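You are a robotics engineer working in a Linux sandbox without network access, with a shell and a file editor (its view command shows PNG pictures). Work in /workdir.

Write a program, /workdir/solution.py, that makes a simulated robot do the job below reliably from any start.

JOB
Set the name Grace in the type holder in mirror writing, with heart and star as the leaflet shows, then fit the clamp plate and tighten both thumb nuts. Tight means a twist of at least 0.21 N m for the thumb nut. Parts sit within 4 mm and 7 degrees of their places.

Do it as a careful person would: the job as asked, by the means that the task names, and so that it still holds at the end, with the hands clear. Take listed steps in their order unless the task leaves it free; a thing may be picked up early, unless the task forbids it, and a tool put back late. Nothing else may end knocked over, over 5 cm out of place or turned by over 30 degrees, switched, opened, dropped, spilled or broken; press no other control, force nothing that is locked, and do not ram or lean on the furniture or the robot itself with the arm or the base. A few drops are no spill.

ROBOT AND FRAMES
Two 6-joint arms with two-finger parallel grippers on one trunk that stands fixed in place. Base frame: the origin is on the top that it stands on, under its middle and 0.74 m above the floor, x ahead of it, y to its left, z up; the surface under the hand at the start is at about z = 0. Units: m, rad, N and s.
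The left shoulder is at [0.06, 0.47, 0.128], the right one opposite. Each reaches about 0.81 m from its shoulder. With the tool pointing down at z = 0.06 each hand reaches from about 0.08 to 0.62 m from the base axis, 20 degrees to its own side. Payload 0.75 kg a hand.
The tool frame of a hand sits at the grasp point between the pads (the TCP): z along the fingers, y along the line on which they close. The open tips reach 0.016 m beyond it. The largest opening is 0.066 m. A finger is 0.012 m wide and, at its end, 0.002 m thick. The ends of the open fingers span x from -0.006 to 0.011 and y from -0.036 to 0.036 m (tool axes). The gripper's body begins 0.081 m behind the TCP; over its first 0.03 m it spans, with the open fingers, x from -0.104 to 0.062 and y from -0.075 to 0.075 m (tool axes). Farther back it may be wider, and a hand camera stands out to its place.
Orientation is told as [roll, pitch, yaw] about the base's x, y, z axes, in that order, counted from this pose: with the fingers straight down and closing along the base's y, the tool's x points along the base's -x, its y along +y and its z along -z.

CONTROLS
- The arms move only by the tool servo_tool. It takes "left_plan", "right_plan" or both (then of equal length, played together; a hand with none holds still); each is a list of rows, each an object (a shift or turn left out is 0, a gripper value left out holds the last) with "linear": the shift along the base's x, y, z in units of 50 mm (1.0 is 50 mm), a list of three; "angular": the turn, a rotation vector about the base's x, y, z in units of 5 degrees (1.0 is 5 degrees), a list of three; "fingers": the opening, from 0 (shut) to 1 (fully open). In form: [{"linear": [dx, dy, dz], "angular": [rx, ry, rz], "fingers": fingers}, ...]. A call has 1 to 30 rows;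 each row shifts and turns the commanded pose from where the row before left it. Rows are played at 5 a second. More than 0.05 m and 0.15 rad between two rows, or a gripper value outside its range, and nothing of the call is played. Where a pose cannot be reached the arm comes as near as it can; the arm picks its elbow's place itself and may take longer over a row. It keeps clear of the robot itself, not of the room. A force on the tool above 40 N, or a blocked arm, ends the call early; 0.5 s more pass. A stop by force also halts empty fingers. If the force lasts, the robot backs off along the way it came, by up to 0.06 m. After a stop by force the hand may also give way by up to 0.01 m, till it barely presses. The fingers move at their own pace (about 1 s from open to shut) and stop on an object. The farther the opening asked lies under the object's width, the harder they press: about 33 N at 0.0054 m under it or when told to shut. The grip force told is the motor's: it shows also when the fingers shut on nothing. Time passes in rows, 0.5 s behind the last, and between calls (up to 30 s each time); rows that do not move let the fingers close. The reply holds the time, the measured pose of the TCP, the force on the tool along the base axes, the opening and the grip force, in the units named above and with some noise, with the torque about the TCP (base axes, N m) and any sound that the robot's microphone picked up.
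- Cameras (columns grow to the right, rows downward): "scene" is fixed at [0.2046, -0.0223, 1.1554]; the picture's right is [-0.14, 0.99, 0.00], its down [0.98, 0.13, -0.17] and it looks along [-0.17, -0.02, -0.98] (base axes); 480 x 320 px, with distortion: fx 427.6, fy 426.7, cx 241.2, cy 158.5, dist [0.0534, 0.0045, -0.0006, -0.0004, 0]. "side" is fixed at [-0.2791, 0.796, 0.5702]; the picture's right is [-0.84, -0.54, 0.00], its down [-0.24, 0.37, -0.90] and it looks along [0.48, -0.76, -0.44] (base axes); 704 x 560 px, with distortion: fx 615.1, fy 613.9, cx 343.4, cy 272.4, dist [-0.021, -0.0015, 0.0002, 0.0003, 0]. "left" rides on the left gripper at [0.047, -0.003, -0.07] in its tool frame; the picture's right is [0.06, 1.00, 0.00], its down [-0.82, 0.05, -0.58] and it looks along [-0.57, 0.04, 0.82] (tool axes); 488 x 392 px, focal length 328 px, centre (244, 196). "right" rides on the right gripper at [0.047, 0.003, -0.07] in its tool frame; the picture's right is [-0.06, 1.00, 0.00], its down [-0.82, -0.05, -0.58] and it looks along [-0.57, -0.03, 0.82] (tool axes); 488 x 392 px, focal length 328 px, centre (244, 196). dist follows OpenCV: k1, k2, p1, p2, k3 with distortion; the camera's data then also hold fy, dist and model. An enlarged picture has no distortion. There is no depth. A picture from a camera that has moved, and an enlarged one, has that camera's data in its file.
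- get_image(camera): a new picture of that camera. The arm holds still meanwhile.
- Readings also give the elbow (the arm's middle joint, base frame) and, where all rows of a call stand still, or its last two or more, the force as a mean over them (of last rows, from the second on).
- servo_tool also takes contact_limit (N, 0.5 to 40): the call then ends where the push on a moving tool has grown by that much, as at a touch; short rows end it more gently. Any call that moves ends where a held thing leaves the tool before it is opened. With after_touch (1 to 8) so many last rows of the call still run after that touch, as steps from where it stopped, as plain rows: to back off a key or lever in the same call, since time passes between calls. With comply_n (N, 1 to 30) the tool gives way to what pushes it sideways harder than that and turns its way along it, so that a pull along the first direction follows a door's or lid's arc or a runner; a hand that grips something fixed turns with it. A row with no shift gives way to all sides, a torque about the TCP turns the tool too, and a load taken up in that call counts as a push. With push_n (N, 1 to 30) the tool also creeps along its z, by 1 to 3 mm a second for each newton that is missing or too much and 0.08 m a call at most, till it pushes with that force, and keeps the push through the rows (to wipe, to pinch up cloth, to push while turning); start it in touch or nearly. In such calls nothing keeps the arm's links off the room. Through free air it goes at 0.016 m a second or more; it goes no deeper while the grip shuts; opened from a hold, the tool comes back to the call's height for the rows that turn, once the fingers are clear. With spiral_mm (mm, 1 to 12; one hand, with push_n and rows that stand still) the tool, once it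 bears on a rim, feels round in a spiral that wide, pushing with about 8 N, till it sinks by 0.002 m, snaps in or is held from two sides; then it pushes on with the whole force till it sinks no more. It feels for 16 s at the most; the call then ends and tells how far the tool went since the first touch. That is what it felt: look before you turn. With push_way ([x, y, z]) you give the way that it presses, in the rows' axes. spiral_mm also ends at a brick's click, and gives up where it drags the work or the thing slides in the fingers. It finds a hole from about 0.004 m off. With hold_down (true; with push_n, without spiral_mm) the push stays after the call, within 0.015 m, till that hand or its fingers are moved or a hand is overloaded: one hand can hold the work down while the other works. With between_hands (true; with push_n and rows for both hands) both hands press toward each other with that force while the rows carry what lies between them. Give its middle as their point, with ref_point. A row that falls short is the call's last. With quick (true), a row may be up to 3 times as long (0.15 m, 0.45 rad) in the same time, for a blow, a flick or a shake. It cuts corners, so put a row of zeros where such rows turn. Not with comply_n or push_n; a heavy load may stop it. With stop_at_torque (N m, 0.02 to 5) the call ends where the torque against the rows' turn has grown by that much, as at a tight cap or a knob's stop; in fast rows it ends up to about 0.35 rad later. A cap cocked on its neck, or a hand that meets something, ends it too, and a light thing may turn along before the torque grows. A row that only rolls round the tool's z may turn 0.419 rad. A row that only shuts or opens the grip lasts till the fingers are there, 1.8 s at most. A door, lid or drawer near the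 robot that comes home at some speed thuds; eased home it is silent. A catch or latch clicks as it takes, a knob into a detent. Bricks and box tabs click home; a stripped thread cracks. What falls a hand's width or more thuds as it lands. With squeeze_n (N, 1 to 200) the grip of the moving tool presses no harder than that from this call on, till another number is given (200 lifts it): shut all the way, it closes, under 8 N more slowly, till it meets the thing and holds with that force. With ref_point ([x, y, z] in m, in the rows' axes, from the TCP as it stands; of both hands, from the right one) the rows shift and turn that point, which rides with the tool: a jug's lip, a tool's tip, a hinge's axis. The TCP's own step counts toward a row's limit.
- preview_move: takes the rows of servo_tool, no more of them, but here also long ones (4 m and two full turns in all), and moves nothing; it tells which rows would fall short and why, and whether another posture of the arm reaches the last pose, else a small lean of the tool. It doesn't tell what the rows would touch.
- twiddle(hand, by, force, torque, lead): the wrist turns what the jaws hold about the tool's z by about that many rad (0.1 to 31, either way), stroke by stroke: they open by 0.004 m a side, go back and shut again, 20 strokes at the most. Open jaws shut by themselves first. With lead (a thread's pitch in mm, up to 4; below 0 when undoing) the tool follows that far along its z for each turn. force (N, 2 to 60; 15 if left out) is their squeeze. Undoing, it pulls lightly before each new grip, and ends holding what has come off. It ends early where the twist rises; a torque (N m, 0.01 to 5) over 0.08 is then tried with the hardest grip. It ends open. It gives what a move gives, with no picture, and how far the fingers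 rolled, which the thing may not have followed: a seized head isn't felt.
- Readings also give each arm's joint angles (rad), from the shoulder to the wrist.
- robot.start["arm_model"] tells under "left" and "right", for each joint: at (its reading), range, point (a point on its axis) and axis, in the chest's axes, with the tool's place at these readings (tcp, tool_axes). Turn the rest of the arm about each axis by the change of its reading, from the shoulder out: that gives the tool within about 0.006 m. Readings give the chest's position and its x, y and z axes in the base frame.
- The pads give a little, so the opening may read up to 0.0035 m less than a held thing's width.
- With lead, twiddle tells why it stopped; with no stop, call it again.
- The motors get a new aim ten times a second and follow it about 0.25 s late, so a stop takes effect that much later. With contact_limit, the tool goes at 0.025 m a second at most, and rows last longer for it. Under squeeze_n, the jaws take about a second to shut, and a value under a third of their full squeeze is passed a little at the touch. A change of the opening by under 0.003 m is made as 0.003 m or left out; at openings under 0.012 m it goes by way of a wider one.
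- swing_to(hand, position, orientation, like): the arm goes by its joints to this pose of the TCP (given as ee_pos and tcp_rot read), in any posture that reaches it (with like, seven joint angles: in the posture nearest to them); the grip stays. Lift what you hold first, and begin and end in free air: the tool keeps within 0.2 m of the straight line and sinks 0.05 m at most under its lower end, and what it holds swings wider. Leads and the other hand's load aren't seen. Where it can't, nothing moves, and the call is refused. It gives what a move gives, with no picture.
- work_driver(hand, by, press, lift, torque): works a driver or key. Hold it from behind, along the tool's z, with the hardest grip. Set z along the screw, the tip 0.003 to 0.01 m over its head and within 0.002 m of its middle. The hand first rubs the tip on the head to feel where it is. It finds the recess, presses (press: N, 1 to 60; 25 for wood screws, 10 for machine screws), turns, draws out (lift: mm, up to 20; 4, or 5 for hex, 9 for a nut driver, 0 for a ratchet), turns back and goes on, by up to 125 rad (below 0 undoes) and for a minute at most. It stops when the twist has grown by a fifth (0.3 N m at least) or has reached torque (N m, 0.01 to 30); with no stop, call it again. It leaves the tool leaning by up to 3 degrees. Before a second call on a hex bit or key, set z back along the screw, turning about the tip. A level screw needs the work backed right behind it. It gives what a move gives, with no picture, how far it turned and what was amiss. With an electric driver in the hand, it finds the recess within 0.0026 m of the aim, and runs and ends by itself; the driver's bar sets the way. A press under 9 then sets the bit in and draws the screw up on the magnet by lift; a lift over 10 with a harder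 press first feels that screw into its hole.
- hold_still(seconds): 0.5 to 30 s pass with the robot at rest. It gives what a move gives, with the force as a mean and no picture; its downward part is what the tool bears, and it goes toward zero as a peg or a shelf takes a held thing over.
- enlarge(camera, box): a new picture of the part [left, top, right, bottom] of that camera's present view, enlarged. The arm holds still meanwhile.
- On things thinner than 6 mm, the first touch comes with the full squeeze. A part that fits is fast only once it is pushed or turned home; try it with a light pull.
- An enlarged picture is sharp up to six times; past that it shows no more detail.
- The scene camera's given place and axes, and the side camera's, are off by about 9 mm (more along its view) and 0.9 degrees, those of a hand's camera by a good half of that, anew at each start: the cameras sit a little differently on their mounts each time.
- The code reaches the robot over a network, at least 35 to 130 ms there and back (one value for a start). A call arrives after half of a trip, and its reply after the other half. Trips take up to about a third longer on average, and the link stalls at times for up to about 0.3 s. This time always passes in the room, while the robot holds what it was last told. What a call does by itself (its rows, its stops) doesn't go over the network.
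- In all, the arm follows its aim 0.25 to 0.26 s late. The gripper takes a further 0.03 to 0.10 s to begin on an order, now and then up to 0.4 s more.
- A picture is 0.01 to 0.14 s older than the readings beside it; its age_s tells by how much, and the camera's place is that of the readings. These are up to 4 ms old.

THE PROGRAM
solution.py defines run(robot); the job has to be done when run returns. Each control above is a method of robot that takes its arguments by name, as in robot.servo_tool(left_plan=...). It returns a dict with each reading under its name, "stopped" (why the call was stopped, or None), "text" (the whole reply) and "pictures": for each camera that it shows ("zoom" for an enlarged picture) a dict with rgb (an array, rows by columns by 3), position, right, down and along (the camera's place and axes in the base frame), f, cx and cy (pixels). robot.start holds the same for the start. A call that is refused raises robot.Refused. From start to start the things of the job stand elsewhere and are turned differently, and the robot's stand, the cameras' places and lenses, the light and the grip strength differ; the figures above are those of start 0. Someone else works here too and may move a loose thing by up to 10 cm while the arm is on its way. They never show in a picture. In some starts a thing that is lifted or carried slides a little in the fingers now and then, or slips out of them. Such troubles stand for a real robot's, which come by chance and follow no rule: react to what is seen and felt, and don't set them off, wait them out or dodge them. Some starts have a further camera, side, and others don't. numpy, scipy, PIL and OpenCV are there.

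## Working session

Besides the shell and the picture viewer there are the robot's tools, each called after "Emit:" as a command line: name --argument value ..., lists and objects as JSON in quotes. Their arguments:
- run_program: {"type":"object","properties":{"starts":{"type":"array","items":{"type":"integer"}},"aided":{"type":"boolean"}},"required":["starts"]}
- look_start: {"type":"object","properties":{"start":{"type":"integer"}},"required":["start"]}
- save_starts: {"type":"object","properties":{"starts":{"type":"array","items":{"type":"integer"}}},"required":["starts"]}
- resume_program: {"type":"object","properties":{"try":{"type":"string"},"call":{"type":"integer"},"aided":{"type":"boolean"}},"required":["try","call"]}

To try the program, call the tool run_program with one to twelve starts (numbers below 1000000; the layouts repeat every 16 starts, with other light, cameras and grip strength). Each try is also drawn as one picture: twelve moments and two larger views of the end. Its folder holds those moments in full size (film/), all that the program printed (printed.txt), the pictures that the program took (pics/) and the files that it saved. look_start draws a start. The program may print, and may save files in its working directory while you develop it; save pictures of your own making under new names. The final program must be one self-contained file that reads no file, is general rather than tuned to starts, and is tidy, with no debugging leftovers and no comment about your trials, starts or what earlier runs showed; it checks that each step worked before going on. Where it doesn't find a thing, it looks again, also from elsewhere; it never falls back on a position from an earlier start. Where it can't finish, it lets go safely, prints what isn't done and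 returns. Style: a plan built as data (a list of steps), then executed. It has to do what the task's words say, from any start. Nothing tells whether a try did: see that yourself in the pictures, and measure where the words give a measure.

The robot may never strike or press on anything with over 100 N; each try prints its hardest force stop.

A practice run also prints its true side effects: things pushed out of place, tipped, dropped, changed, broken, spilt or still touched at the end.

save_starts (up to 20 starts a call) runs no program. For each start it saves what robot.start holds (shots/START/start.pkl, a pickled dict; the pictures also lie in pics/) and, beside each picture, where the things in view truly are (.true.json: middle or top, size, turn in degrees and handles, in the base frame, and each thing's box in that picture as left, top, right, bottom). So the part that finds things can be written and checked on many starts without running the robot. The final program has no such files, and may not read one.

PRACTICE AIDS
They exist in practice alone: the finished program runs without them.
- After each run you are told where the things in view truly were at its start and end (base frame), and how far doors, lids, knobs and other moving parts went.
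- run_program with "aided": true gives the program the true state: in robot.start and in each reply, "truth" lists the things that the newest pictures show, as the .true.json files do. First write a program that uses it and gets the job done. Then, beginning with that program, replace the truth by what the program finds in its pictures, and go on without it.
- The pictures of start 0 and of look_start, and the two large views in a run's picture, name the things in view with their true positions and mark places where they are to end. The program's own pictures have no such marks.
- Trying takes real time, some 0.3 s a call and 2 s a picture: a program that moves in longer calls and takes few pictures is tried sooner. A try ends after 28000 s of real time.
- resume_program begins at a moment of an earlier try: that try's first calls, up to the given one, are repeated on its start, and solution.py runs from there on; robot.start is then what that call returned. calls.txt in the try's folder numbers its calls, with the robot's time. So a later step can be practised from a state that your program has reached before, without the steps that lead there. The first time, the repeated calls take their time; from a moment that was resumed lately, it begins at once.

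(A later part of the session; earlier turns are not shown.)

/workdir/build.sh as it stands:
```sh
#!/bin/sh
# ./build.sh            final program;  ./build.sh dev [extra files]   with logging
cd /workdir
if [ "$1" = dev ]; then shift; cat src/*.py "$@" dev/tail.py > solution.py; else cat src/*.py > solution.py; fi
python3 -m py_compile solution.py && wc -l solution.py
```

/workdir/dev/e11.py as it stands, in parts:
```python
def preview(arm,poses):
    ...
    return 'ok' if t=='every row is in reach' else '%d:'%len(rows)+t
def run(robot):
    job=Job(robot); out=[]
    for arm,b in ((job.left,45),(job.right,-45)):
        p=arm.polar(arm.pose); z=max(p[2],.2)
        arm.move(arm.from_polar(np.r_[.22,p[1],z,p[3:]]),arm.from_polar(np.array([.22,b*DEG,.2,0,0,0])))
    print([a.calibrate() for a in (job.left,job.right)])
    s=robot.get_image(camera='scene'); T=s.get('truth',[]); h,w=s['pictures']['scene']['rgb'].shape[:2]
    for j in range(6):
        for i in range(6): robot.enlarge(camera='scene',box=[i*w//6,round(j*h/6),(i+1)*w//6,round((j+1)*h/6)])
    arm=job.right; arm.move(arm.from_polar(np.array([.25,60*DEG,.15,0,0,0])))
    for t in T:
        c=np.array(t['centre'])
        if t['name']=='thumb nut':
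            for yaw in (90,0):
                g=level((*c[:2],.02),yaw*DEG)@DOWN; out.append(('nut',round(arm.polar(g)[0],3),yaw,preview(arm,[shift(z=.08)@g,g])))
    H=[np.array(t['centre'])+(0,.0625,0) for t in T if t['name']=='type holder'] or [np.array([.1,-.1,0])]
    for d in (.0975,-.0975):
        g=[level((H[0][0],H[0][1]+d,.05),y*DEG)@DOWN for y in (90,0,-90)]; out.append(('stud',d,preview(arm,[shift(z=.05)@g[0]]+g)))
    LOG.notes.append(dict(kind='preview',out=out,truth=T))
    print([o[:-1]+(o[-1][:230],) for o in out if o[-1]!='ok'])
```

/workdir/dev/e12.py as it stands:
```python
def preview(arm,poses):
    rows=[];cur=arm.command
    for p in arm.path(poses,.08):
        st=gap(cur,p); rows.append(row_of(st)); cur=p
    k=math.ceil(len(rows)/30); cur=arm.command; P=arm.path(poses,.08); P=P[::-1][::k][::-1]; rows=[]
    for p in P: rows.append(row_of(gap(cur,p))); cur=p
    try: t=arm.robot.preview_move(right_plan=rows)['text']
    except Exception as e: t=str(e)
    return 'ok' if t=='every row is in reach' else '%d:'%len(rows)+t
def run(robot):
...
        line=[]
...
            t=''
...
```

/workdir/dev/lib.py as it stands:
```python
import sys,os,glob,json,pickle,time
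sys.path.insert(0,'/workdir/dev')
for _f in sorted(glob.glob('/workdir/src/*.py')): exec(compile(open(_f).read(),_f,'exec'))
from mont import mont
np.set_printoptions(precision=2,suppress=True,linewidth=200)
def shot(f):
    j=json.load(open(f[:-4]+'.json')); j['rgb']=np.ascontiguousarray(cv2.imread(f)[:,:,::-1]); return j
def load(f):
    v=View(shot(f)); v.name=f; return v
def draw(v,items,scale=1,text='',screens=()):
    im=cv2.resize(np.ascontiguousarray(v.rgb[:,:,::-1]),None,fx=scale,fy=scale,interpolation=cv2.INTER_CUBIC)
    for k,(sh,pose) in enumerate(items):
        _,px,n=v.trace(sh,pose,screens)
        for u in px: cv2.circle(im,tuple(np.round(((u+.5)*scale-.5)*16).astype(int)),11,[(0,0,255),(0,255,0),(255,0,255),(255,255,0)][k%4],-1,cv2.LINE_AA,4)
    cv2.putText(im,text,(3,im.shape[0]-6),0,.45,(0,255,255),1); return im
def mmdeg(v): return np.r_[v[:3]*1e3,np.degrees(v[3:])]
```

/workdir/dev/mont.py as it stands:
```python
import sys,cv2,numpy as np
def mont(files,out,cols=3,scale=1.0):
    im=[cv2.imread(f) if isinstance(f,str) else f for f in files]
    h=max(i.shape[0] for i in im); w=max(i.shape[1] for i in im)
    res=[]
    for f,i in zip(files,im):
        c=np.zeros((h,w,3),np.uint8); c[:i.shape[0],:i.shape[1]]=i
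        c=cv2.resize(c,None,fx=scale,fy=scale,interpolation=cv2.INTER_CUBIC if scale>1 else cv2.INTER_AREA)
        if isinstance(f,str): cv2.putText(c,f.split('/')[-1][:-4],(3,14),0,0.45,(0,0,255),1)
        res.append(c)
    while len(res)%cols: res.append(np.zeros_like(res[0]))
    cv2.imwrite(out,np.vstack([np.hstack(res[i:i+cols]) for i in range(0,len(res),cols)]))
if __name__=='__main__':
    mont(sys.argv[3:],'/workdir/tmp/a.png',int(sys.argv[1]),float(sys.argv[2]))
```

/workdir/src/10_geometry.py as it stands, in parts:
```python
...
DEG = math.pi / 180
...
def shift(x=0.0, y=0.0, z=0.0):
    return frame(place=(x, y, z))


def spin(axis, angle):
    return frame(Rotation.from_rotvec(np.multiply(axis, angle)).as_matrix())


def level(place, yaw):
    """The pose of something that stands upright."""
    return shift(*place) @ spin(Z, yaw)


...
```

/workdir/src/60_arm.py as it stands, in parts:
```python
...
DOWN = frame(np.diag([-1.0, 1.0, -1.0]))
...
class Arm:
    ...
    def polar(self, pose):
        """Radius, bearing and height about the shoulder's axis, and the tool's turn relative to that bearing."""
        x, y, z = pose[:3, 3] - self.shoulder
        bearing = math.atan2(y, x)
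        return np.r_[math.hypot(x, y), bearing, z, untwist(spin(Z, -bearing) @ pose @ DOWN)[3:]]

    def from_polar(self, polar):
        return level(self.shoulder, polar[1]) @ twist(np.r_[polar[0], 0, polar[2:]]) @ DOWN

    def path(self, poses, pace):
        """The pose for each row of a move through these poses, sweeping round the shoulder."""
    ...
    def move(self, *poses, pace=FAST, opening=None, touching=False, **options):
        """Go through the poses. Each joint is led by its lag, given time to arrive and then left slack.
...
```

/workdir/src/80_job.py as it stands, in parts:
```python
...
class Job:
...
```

Emit:
run_program --starts '[16,19,21,25]' --aided true

```text
start 16: the program ran to its end; ended at 16 s after 48 calls; force stops 0; side effects: none; picture: runs/022_start16/film.png
truly, at the start (base frame, m): star type middle [0.094, 0.135, 0.017], turned -64.0 degrees; letter e type middle [0.092, 0.256, 0.017], turned -67.0 degrees; letter c type middle [0.187, 0.18, 0.017], turned -64.0 degrees; letter a type middle [0.139, 0.279, 0.017], turned -67.0 degrees; letter r type middle [0.046, 0.234, 0.017], turned -67.0 degrees; letter g type middle [0.117, 0.207, 0.017], turned -61.0 degrees; heart type middle [0.07, 0.184, 0.017], turned -61.0 degrees; clamp plate middle [-0.099, -0.104, 0.003], turned 4.0 degrees; thumb nut middle [0.219, 0.017, 0.008], turned -115.0 degrees; thumb nut middle [-0.035, -0.212, 0.008], turned -129.0 degrees; notebook middle [0.45, 0.52, 0.007], turned -97.0 degrees; foil reel middle [0.45, -0.72, 0.03], turned -83.0 degrees; leaflet middle [0.361, -0.172, 0.133], turned -91.0 degrees; plate rest middle [0.21, -0.27, 0.007], turned -90.0 degrees; letter b type middle [0.163, 0.23, 0.017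], turned -61.0 degrees; type case middle [0.117, 0.207, 0.004], turned -64.0 degrees
truly, at the end (base frame, m): star type middle [0.094, 0.135, 0.017], turned -64.0 degrees; letter e type middle [0.092, 0.256, 0.017], turned -67.0 degrees; letter c type middle [0.187, 0.18, 0.017], turned -64.0 degrees; letter a type middle [0.139, 0.279, 0.017], turned -67.0 degrees; letter r type middle [0.046, 0.234, 0.017], turned -67.0 degrees; letter g type middle [0.117, 0.207, 0.017], turned -61.0 degrees; heart type middle [0.07, 0.184, 0.017], turned -61.0 degrees; clamp plate middle [-0.099, -0.104, 0.003], turned 4.0 degrees; thumb nut middle [0.219, 0.017, 0.008], turned -115.0 degrees; thumb nut middle [-0.035, -0.212, 0.008], turned -129.0 degrees; plate rest middle [0.21, -0.27, 0.007], turned -90.0 degrees; type holder middle [0.1, -0.163, 0.024], turned -90.0 degrees; leaflet middle [0.361, -0.172, 0.133], turned -91.0 degrees; notebook middle [0.45, 0.52, 0.007], turned -97.0 degrees; pillar candle middle [0.45, 0.95, 0.055], turned -83.0 degrees; letter k type middle [0.141, 0.157, 0.017], turned -64.0 degrees
[True, True]
[]
calls 49 time 15.5 cpu 0.7

start 19: the program ran to its end; ended at 20 s after 48 calls; force stops 0; side effects: none; picture: runs/022_start19/film.png
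truly, at the start (base frame, m): star type middle [0.178, 0.11, 0.017], turned -118.0 degrees; letter e type middle [0.275, 0.184, 0.017], turned -121.0 degrees; letter c type middle [0.27, 0.062, 0.017], turned -118.0 degrees; letter a type middle [0.321, 0.159, 0.017], turned -121.0 degrees; letter r type middle [0.229, 0.208, 0.017], turned -121.0 degrees; letter g type middle [0.25, 0.135, 0.017], turned -115.0 degrees; heart type middle [0.204, 0.159, 0.017], turned -115.0 degrees; clamp plate middle [0.339, -0.271, 0.017], turned -101.0 degrees; thumb nut middle [0.131, -0.365, 0.008], turned 163.0 degrees; thumb nut middle [0.423, -0.184, 0.008], turned 30.0 degrees; plate rest middle [0.339, -0.271, 0.007], turned -101.0 degrees; letter b type middle [0.296, 0.111, 0.017], turned -115.0 degrees; type holder middle [0.25, -0.213, 0.024], turned -90.0 degrees; leaflet middle [0.569, -0.225, 0.133], turned -90.0 degrees; type case middle [0.25, 0.135, 0.004], turned -118.0 degrees; letter k type middle [0.224, 0.086, 0.017], turned -118.0 degrees
truly, at the end (base frame, m): star type middle [0.178, 0.11, 0.017], turned -118.0 degrees; letter e type middle [0.275, 0.184, 0.017], turned -121.0 degrees; letter c type middle [0.27, 0.062, 0.017], turned -118.0 degrees; letter a type middle [0.321, 0.159, 0.017], turned -121.0 degrees; letter r type middle [0.229, 0.208, 0.017], turned -121.0 degrees; letter g type middle [0.25, 0.135, 0.017], turned -115.0 degrees; heart type middle [0.204, 0.159, 0.017], turned -115.0 degrees; clamp plate middle [0.339, -0.271, 0.017], turned -101.0 degrees; thumb nut middle [0.131, -0.365, 0.008], turned 163.0 degrees; thumb nut middle [0.423, -0.184, 0.008], turned 30.0 degrees; type holder middle [0.25, -0.213, 0.024], turned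 -90.0 degrees; plate rest middle [0.339, -0.271, 0.007], turned -101.0 degrees; letter k type middle [0.224, 0.086, 0.017], turned -118.0 degrees; leaflet middle [0.569, -0.225, 0.133], turned -90.0 degrees; letter b type middle [0.296, 0.111, 0.017], turned -115.0 degrees; type case middle [0.25, 0.135, 0.004], turned -118.0 degrees
[True, True]
[('nut', np.float64(0.127), 90, "6:right hand would fall short: row 6 (row 6: the arm would meet the robot's body; short by 0.076 m and 0.0 rad; no clear posture reaches the last pose from here)"), ('nut', np.float64(0.127), 0, "10:right hand would fall short: row 10 (row 10: the arm would meet the robot's body; short by 0.076 m and 0.0 rad; no clear posture reaches the last pose from here)")]
calls 49 time 19.0 cpu 0.7

start 21: the program ran to its end; ended at 16 s after 48 calls; force stops 0; side effects: none; picture: runs/022_start21/film.png
truly, at the start (base frame, m): star type middle [0.157, 0.084, 0.017], turned -103.0 degrees; letter e type middle [0.232, 0.18, 0.017], turned -106.0 degrees; letter c type middle [0.259, 0.061, 0.017], turned -103.0 degrees; letter a type middle [0.283, 0.168, 0.017], turned -106.0 degrees; letter r type middle [0.181, 0.191, 0.017], turned -106.0 degrees; letter g type middle [0.22, 0.126, 0.017], turned -100.0 degrees; heart type middle [0.169, 0.137, 0.017], turned -100.0 degrees; clamp plate middle [0.291, -0.335, 0.016], turned -76.0 degrees; thumb nut middle [0.038, -0.32, 0.008], turned -103.0 degrees; thumb nut middle [0.231, -0.166, 0.008], turned -53.0 degrees; leaflet middle [0.474, -0.148, 0.133], turned -86.0 degrees; letter b type middle [0.271, 0.115, 0.017], turned -100.0 degrees; type case middle [0.22, 0.126, 0.004], turned -103.0 degrees; letter k type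 middle [0.208, 0.072, 0.017], turned -103.0 degrees; plate rest middle [0.302, -0.249, 0.007], turned -87.0 degrees; type holder middle [0.15, -0.213, 0.024], turned -90.0 degrees
truly, at the end (base frame, m): star type middle [0.157, 0.084, 0.017], turned -103.0 degrees; letter e type middle [0.232, 0.18, 0.017], turned -106.0 degrees; letter c type middle [0.259, 0.061, 0.017], turned -103.0 degrees; letter a type middle [0.283, 0.168, 0.017], turned -106.0 degrees; letter r type middle [0.181, 0.191, 0.017], turned -106.0 degrees; letter g type middle [0.22, 0.126, 0.017], turned -100.0 degrees; heart type middle [0.169, 0.137, 0.017], turned -100.0 degrees; clamp plate middle [0.291, -0.335, 0.016], turned -76.0 degrees; thumb nut middle [0.038, -0.32, 0.008], turned -103.0 degrees; thumb nut middle [0.231, -0.166, 0.008], turned -53.0 degrees; type holder middle [0.15, -0.213, 0.024], turned -90.0 degrees; plate rest middle [0.302, -0.249, 0.007], turned -87.0 degrees; leaflet middle [0.474, -0.148, 0.133], turned -86.0 degrees; letter k type middle [0.208, 0.072, 0.017], turned -103.0 degrees; notebook middle [0.5, 0.47, 0.007], turned -97.0 degrees; letter b type middle [0.271, 0.115, 0.017], turned -100.0 degrees
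[True, True]
[('nut', np.float64(0.151), 0, "10:right hand would fall short: row 10 (row 10: the arm would meet the robot's body; short by 0.068 m and 0.0 rad; no clear posture reaches the last pose from here; it does with the tool turned by [-0.524, 0.0, -0.017] rad about t")]
calls 49 time 15.9 cpu 0.8

start 25: the program ran to its end; ended at 18 s after 48 calls; force stops 0; side effects: none; picture: runs/022_start25/film.png
truly, at the start (base frame, m): star type middle [0.208, 0.04, 0.017], turned -54.0 degrees; letter e type middle [0.186, 0.16, 0.017], turned -57.0 degrees; letter c type middle [0.293, 0.101, 0.017], turned -54.0 degrees; letter a type middle [0.228, 0.19, 0.017], turned -57.0 degrees; letter r type middle [0.144, 0.13, 0.017], turned -57.0 degrees; letter g type middle [0.218, 0.115, 0.017], turned -51.0 degrees; heart type middle [0.176, 0.085, 0.017], turned -51.0 degrees; clamp plate middle [0.405, -0.259, 0.011], turned -97.0 degrees; thumb nut middle [0.188, -0.453, 0.008], turned -53.0 degrees; thumb nut middle [0.203, -0.348, 0.008], turned 120.0 degrees; letter k type middle [0.25, 0.071, 0.017], turned -54.0 degrees; letter b type middle [0.26, 0.146, 0.017], turned -51.0 degrees; type case middle [0.218, 0.115, 0.004], turned -54.0 degrees; type holder middle [0.3, -0.263, 0.024], turned -90.0 degrees; plate rest middle [0.383, -0.3, 0.007], turned -92.0 degrees; leaflet middle [0.619, -0.259, 0.133], turned -87.0 degrees
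truly, at the end (base frame, m): star type middle [0.208, 0.04, 0.017], turned -54.0 degrees; letter e type middle [0.186, 0.16, 0.017], turned -57.0 degrees; letter c type middle [0.293, 0.101, 0.017], turned -54.0 degrees; letter a type middle [0.228, 0.19, 0.017], turned -57.0 degrees; letter r type middle [0.144, 0.13, 0.017], turned -57.0 degrees; letter g type middle [0.218, 0.115, 0.017], turned -51.0 degrees; heart type middle [0.176, 0.085, 0.017], turned -51.0 degrees; clamp plate middle [0.405, -0.259, 0.011], turned -97.0 degrees; thumb nut middle [0.188, -0.453, 0.008], turned -53.0 degrees; thumb nut middle [0.203, -0.348, 0.008], turned 120.0 degrees; type holder middle [0.3, -0.263, 0.024], turned -90.0 degrees; plate rest middle [0.383, -0.3, 0.007], turned -92.0 degrees; letter k type middle [0.25, 0.071, 0.017], turned -54.0 degrees; type case middle [0.218, 0.115, 0.004], turned -54.0 degrees; letter b type middle [0.26, 0.146, 0.017], turned -51.0 degrees; leaflet middle [0.619, -0.259, 0.133], turned -87.0 degrees
[True, True]
[('nut', np.float64(0.129), 90, "6:right hand would fall short: row 6 (row 6: the arm would meet the robot's body; short by 0.08 m and 0.0 rad; no clear posture reaches the last pose from here)"), ('nut', np.float64(0.129), 0, "10:right hand would fall short: row 10 (row 10: the arm would meet the robot's body; short by 0.039 m and 0.0 rad; no clear posture reaches the last pose from here; it does with the tool turned by [0.0, 0.262, 0.0] rad about the b")]
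calls 49 time 17.6 cpu 0.7
```

```bash
cd /workdir
python3 - <<'E'
s=open('dev/e11.py').read()
s=s[:s.index('def run(')]+'''def run(robot):
    job=Job(robot); arm=job.right
    p=arm.polar(arm.pose); arm.move(arm.from_polar(np.r_[.25,p[1],max(p[2],.2),p[3:]]),arm.from_polar(np.array([.25,56*DEG,.15,0,0,0])))
    for b in (56,7):
      for psi in (0,30,60,90,130,170):
        line=[]
        for r in (.105,.125,.15,.17):
            t=''
            for lean in (0,10,20,30,40):
                g=level(arm.shoulder,b*DEG)@shift(r,0,.019)@spin(Y,-lean*DEG*-1)@spin(Z,psi*DEG)@DOWN
                t+='+' if preview(arm,[g@shift(z=-.08),g])=='ok' else '-'
            line.append(t)
        print(b,psi,*line)
'''
open('dev/e12.py','w').write(s)
E
./build.sh dev dev/e12.py && python3 - <<'E'
import sys; sys.path.insert(0,'/workdir/dev')
from lib import *
g=spin(Y,30*DEG)@DOWN; print('tool z',g[:3,2])
E
python3 dev/mont.py 2 1.5 runs/022_start19/pics/*scene.png runs/022_start25/pics/*scene.png
```

```text
882 solution.py
tool z [-0.5   0.   -0.87]
```

Emit:
run_program --starts '[19]'

```text
start 19: the program ran to its end; ended at 32 s after 241 calls; force stops 0; side effects: none; picture: runs/023_start19/film.png
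truly, at the start (base frame, m): star type middle [0.178, 0.11, 0.017], turned -118.0 degrees; letter e type middle [0.275, 0.184, 0.017], turned -121.0 degrees; letter c type middle [0.27, 0.062, 0.017], turned -118.0 degrees; letter a type middle [0.321, 0.159, 0.017], turned -121.0 degrees; letter r type middle [0.229, 0.208, 0.017], turned -121.0 degrees; letter g type middle [0.25, 0.135, 0.017], turned -115.0 degrees; heart type middle [0.204, 0.159, 0.017], turned -115.0 degrees; clamp plate middle [0.339, -0.271, 0.017], turned -101.0 degrees; thumb nut middle [0.131, -0.365, 0.008], turned 163.0 degrees; thumb nut middle [0.423, -0.184, 0.008], turned 30.0 degrees; plate rest middle [0.339, -0.271, 0.007], turned -101.0 degrees; letter b type middle [0.296, 0.111, 0.017], turned -115.0 degrees; type holder middle [0.25, -0.213, 0.024], turned -90.0 degrees; leaflet middle [0.569, -0.225, 0.133], turned -90.0 degrees; type case middle [0.25, 0.135, 0.004], turned -118.0 degrees; letter k type middle [0.224, 0.086, 0.017], turned -118.0 degrees
truly, at the end (base frame, m): star type middle [0.178, 0.11, 0.017], turned -118.0 degrees; letter e type middle [0.275, 0.184, 0.017], turned -121.0 degrees; letter c type middle [0.27, 0.062, 0.017], turned -118.0 degrees; letter a type middle [0.321, 0.159, 0.017], turned -121.0 degrees; letter r type middle [0.229, 0.208, 0.017], turned -121.0 degrees; letter g type middle [0.25, 0.135, 0.017], turned -115.0 degrees; heart type middle [0.204, 0.159, 0.017], turned -115.0 degrees; clamp plate middle [0.339, -0.271, 0.017], turned -101.0 degrees; thumb nut middle [0.131, -0.365, 0.008], turned 163.0 degrees; thumb nut middle [0.423, -0.184, 0.008], turned 30.0 degrees; type holder middle [0.25, -0.213, 0.024], turned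 -90.0 degrees; plate rest middle [0.339, -0.271, 0.007], turned -101.0 degrees; letter b type middle [0.296, 0.111, 0.017], turned -115.0 degrees; type case middle [0.25, 0.135, 0.004], turned -118.0 degrees; letter k type middle [0.224, 0.086, 0.017], turned -118.0 degrees; leaflet middle [0.569, -0.225, 0.133], turned -90.0 degrees
56 0 ----- --+++ +++++ +++++
56 30 ----- ----- +++++ +++++
56 60 ----- ----- ---++ -++++
56 90 ----- ----- ---++ -++++
56 130 ----- ----- ---++ -++++
56 170 ----- --+++ +++++ +++++
7 0 ----- --+++ +++++ +++++
7 30 ----- ----- --+++ +++++
7 60 ----- ----- ---++ -++++
7 90 ----- ----- ---++ -++++
7 130 ----- ----- --+++ +++++
7 170 ----- --+++ +++++ +++++
calls 242 time 4.2 cpu 1.1
```

View /workdir/tmp/a.png

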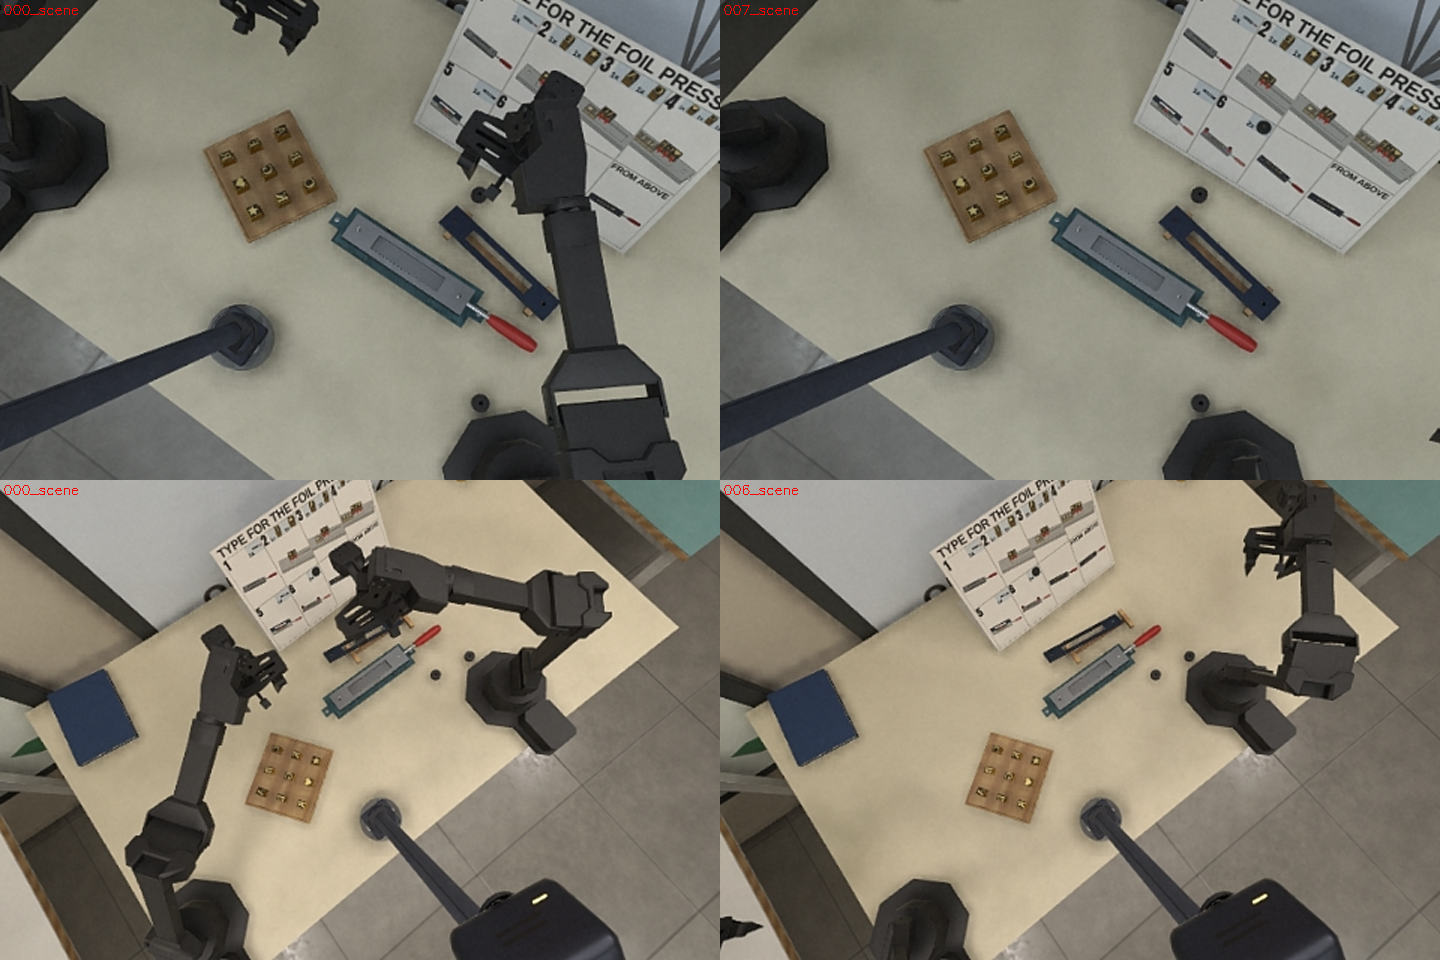

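```bash
cd /workdir && cat build.sh && wc -l src/*.py dev/*.py && cat src/00*.py 2>/dev/null; cat src/10_geometry.py src/20_shapes.py
```

```text
#!/bin/sh
# ./build.sh            final program;  ./build.sh dev [extra files]   with logging
cd /workdir
if [ "$1" = dev ]; then shift; cat src/*.py "$@" dev/tail.py > solution.py; else cat src/*.py > solution.py; fi
python3 -m py_compile solution.py && wc -l solution.py
    83 src/10_geometry.py
    86 src/20_shapes.py
   166 src/30_vision.py
   110 src/40_parts.py
    66 src/50_map.py
   149 src/60_arm.py
   165 src/80_job.py
    14 dev/a1.py
    26 dev/a2.py
    17 dev/a3.py
     9 dev/a4.py
    15 dev/a5.py
    15 dev/a6.py
    23 dev/a7.py
    18 dev/a8.py
    29 dev/a9.py
    13 dev/aid.py
    23 dev/base.py
    25 dev/e1.py
    32 dev/e10.py
    29 dev/e11.py
    22 dev/e12.py
    10 dev/e2.py
    17 dev/e3.py
    18 dev/e4.py
     7 dev/e5.py
    16 dev/e6.py
    20 dev/e7.py
    18 dev/e8.py
    37 dev/e9.py
    29 dev/f1.py
    32 dev/f2.py
    40 dev/f3.py
    32 dev/fake.py
    31 dev/g1.py
    55 dev/g2.py
    19 dev/g3.py
    32 dev/g4.py
    33 dev/g5.py
    44 dev/g6.py
    23 dev/kin.py
    15 dev/lay.py
    16 dev/lib.py
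    14 dev/mont.py
    17 dev/n1.py
    11 dev/n2.py
    12 dev/p1.py
     8 dev/refit.py
    24 dev/rig.py
    21 dev/show.py
     9 dev/t1.py
    22 dev/t2.py
    38 dev/t3.py
    24 dev/t4.py
    35 dev/tail.py
    35 dev/vis0.py
  1949 total
import math
from collections import namedtuple

import cv2
import numpy as np
from scipy.linalg import block_diag
from scipy.spatial.transform import Rotation

MM = 1e-3
DEG = math.pi / 180
X, Y, Z = np.eye(3)


# ------------------------------------------------------------------ poses (4 x 4 matrices)

def frame(turn=np.eye(3), place=(0, 0, 0)):
    pose = np.eye(4)
    pose[:3, :3], pose[:3, 3] = turn, place
    return pose


def shift(x=0.0, y=0.0, z=0.0):
    return frame(place=(x, y, z))


def spin(axis, angle):
    return frame(Rotation.from_rotvec(np.multiply(axis, angle)).as_matrix())


def level(place, yaw):
    """The pose of something that stands upright."""
    return shift(*place) @ spin(Z, yaw)


def twist(step):
    """The pose made of a shift and a rotation vector."""
    return frame(Rotation.from_rotvec(step[3:]).as_matrix(), step[:3])


def untwist(pose):
    return np.r_[pose[:3, 3], Rotation.from_matrix(pose[:3, :3]).as_rotvec()]


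def invert(pose):
    return frame(pose[:3, :3].T, -pose[:3, :3].T @ pose[:3, 3])


def apply(pose, points):
    return np.asarray(points) @ pose[:3, :3].T + pose[:3, 3]


def gap(start, end):
    """Shift and rotation vector from one pose to another, along the outer axes."""
    return np.r_[end[:3, 3] - start[:3, 3], Rotation.from_matrix(end[:3, :3] @ start[:3, :3].T).as_rotvec()]


def moved(pose, step):
    """The pose after a shift and a turn along the outer axes."""
    return frame(Rotation.from_rotvec(step[3:]).as_matrix() @ pose[:3, :3], pose[:3, 3] + step[:3])


def squared(axes):
    """The rotation matrix nearest to these three axes."""
    u, _, v = np.linalg.svd(np.transpose(axes))
    return u @ v


def yaw_of(pose):
    return math.atan2(pose[1, 0], pose[0, 0])


def tilt_of(pose):
    return math.acos(np.clip(pose[2, 2], -1, 1))


def unit(vectors):
    return vectors / (np.linalg.norm(vectors, axis=-1, keepdims=True) + 1e-12)


def spread(xyz, rpy):
    """The covariance of a pose, from standard deviations in millimetres and degrees."""
    return np.diag(np.r_[np.multiply(xyz, MM) * np.ones(3), np.multiply(rpy, DEG) * np.ones(3)] ** 2)


# ------------------------------------------------------------------ edge models

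# An edge is a row of sample points. Each holds its place, the normals of the two faces that meet there, the mix
# of colours that rises across it toward the second normal (zero: any change), and whether it shows only as outline.
ANY, DARK, BRIGHT = np.zeros(3), np.ones(3) / 1.7, -np.ones(3) / 1.7
BRASS, INLAY = np.array([0, 0, 1.0]), np.array([0.8, 0.6, 0])


def edge(start, end, first, second, tone, outline, pitch):
    count = max(1, round(math.dist(start, end) / pitch))
    places = np.linspace(start, end, 2 * count + 1)[1::2]
    return np.c_[places, np.tile(np.r_[first, second, tone, outline], (count, 1))]


def sides_of(polygon):
    """Ends and outward normal of each side of a counter-clockwise polygon."""
    for a, b in zip(polygon, np.roll(polygon, -1, axis=0)):
        yield a, b, unit(np.array([b[1] - a[1], a[0] - b[0], 0]))


def rim(polygon, z, tone, pitch, outline=False, face=Z):
    return np.vstack([edge((*a, z), (*b, z), face, out, tone, outline, pitch) for a, b, out in sides_of(polygon)])


def uprights(polygon, low, high, tone, pitch):
    sides = list(sides_of(polygon))
    return np.vstack([edge((*a, low), (*a, high), before[2], out, tone, True, pitch)
                      for before, (a, _, out) in zip(np.roll(np.array(sides, object), 1, axis=0), sides)])


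def prism(polygon, low, high, tone, pitch):
    """The outline of an upright prism."""
    return np.vstack([rim(polygon, high, tone, pitch, True), rim(polygon, low, tone, pitch, True, -Z),
                      uprights(polygon, low, high, tone, pitch)])


def oblong(length, width):
    return np.array([(-1, -1), (1, -1), (1, 1), (-1, 1)]) * (length / 2, width / 2)


def ring(radius, x=0.0, corners=24):
    angles = np.arange(corners) * 2 * math.pi / corners
    return np.c_[x + radius * np.cos(angles), radius * np.sin(angles)]


def block(length, width, low, high, x=0.0, y=0.0):
    return np.array([(x - length / 2, y - width / 2, low), (x + length / 2, y + width / 2, high)])


def walls(outer, inner, low, high):
    """Four blocks round an oblong opening."""
    end, side = (outer[0] - inner[0]) / 2, (outer[1] - inner[1]) / 2
    return ([block(end, outer[1], low, high, x=s * (inner[0] + end) / 2) for s in (-1, 1)]
            + [block(outer[0], side, low, high, y=s * (inner[1] + side) / 2) for s in (-1, 1)])


def screened(points, eye, blocks):
    """Which points lie behind one of the blocks, seen from the eye."""
    if not len(blocks):
        return np.zeros(len(points), bool)
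    ray = eye - points
    ray = np.where(abs(ray) < 1e-9, 1e-9, ray)[:, None]
    low, high = (blocks[:, 0] + 0.15 * MM - points[:, None]) / ray, (blocks[:, 1] - 0.15 * MM - points[:, None]) / ray
    enter, leave = np.minimum(low, high).max(2), np.maximum(low, high).min(2)
    return ((enter < leave) & (leave > 0) & (enter < 1)).any(1)


class Shape:
    """A thing's edges and solid blocks in its own frame; `top` is the level at which it is searched for."""

    def __init__(self, edges, blocks=(), top=0.0, grain=MM):
        table = np.vstack(edges)
        self.points, self.first, self.second, self.tone = (table[:, i:i + 3] for i in (0, 3, 6, 9))
        self.outline = table[:, 12] > 0
        self.ways = unit(np.cross(self.first, self.second))
        self.blocks, self.top, self.grain = np.array(blocks), top, grain
        self.radius = np.linalg.norm(self.points[:, :2], axis=1).max()

    def visible(self, eye):
        """The indices of the edge points that show from the eye."""
        ray = eye - self.points
        one, two = (self.first * ray).sum(1) > 0, (self.second * ray).sum(1) > 0
        index = np.flatnonzero(np.where(self.outline, one != two, one | two))
        return index[~screened(self.points[index], eye, self.blocks)]
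```

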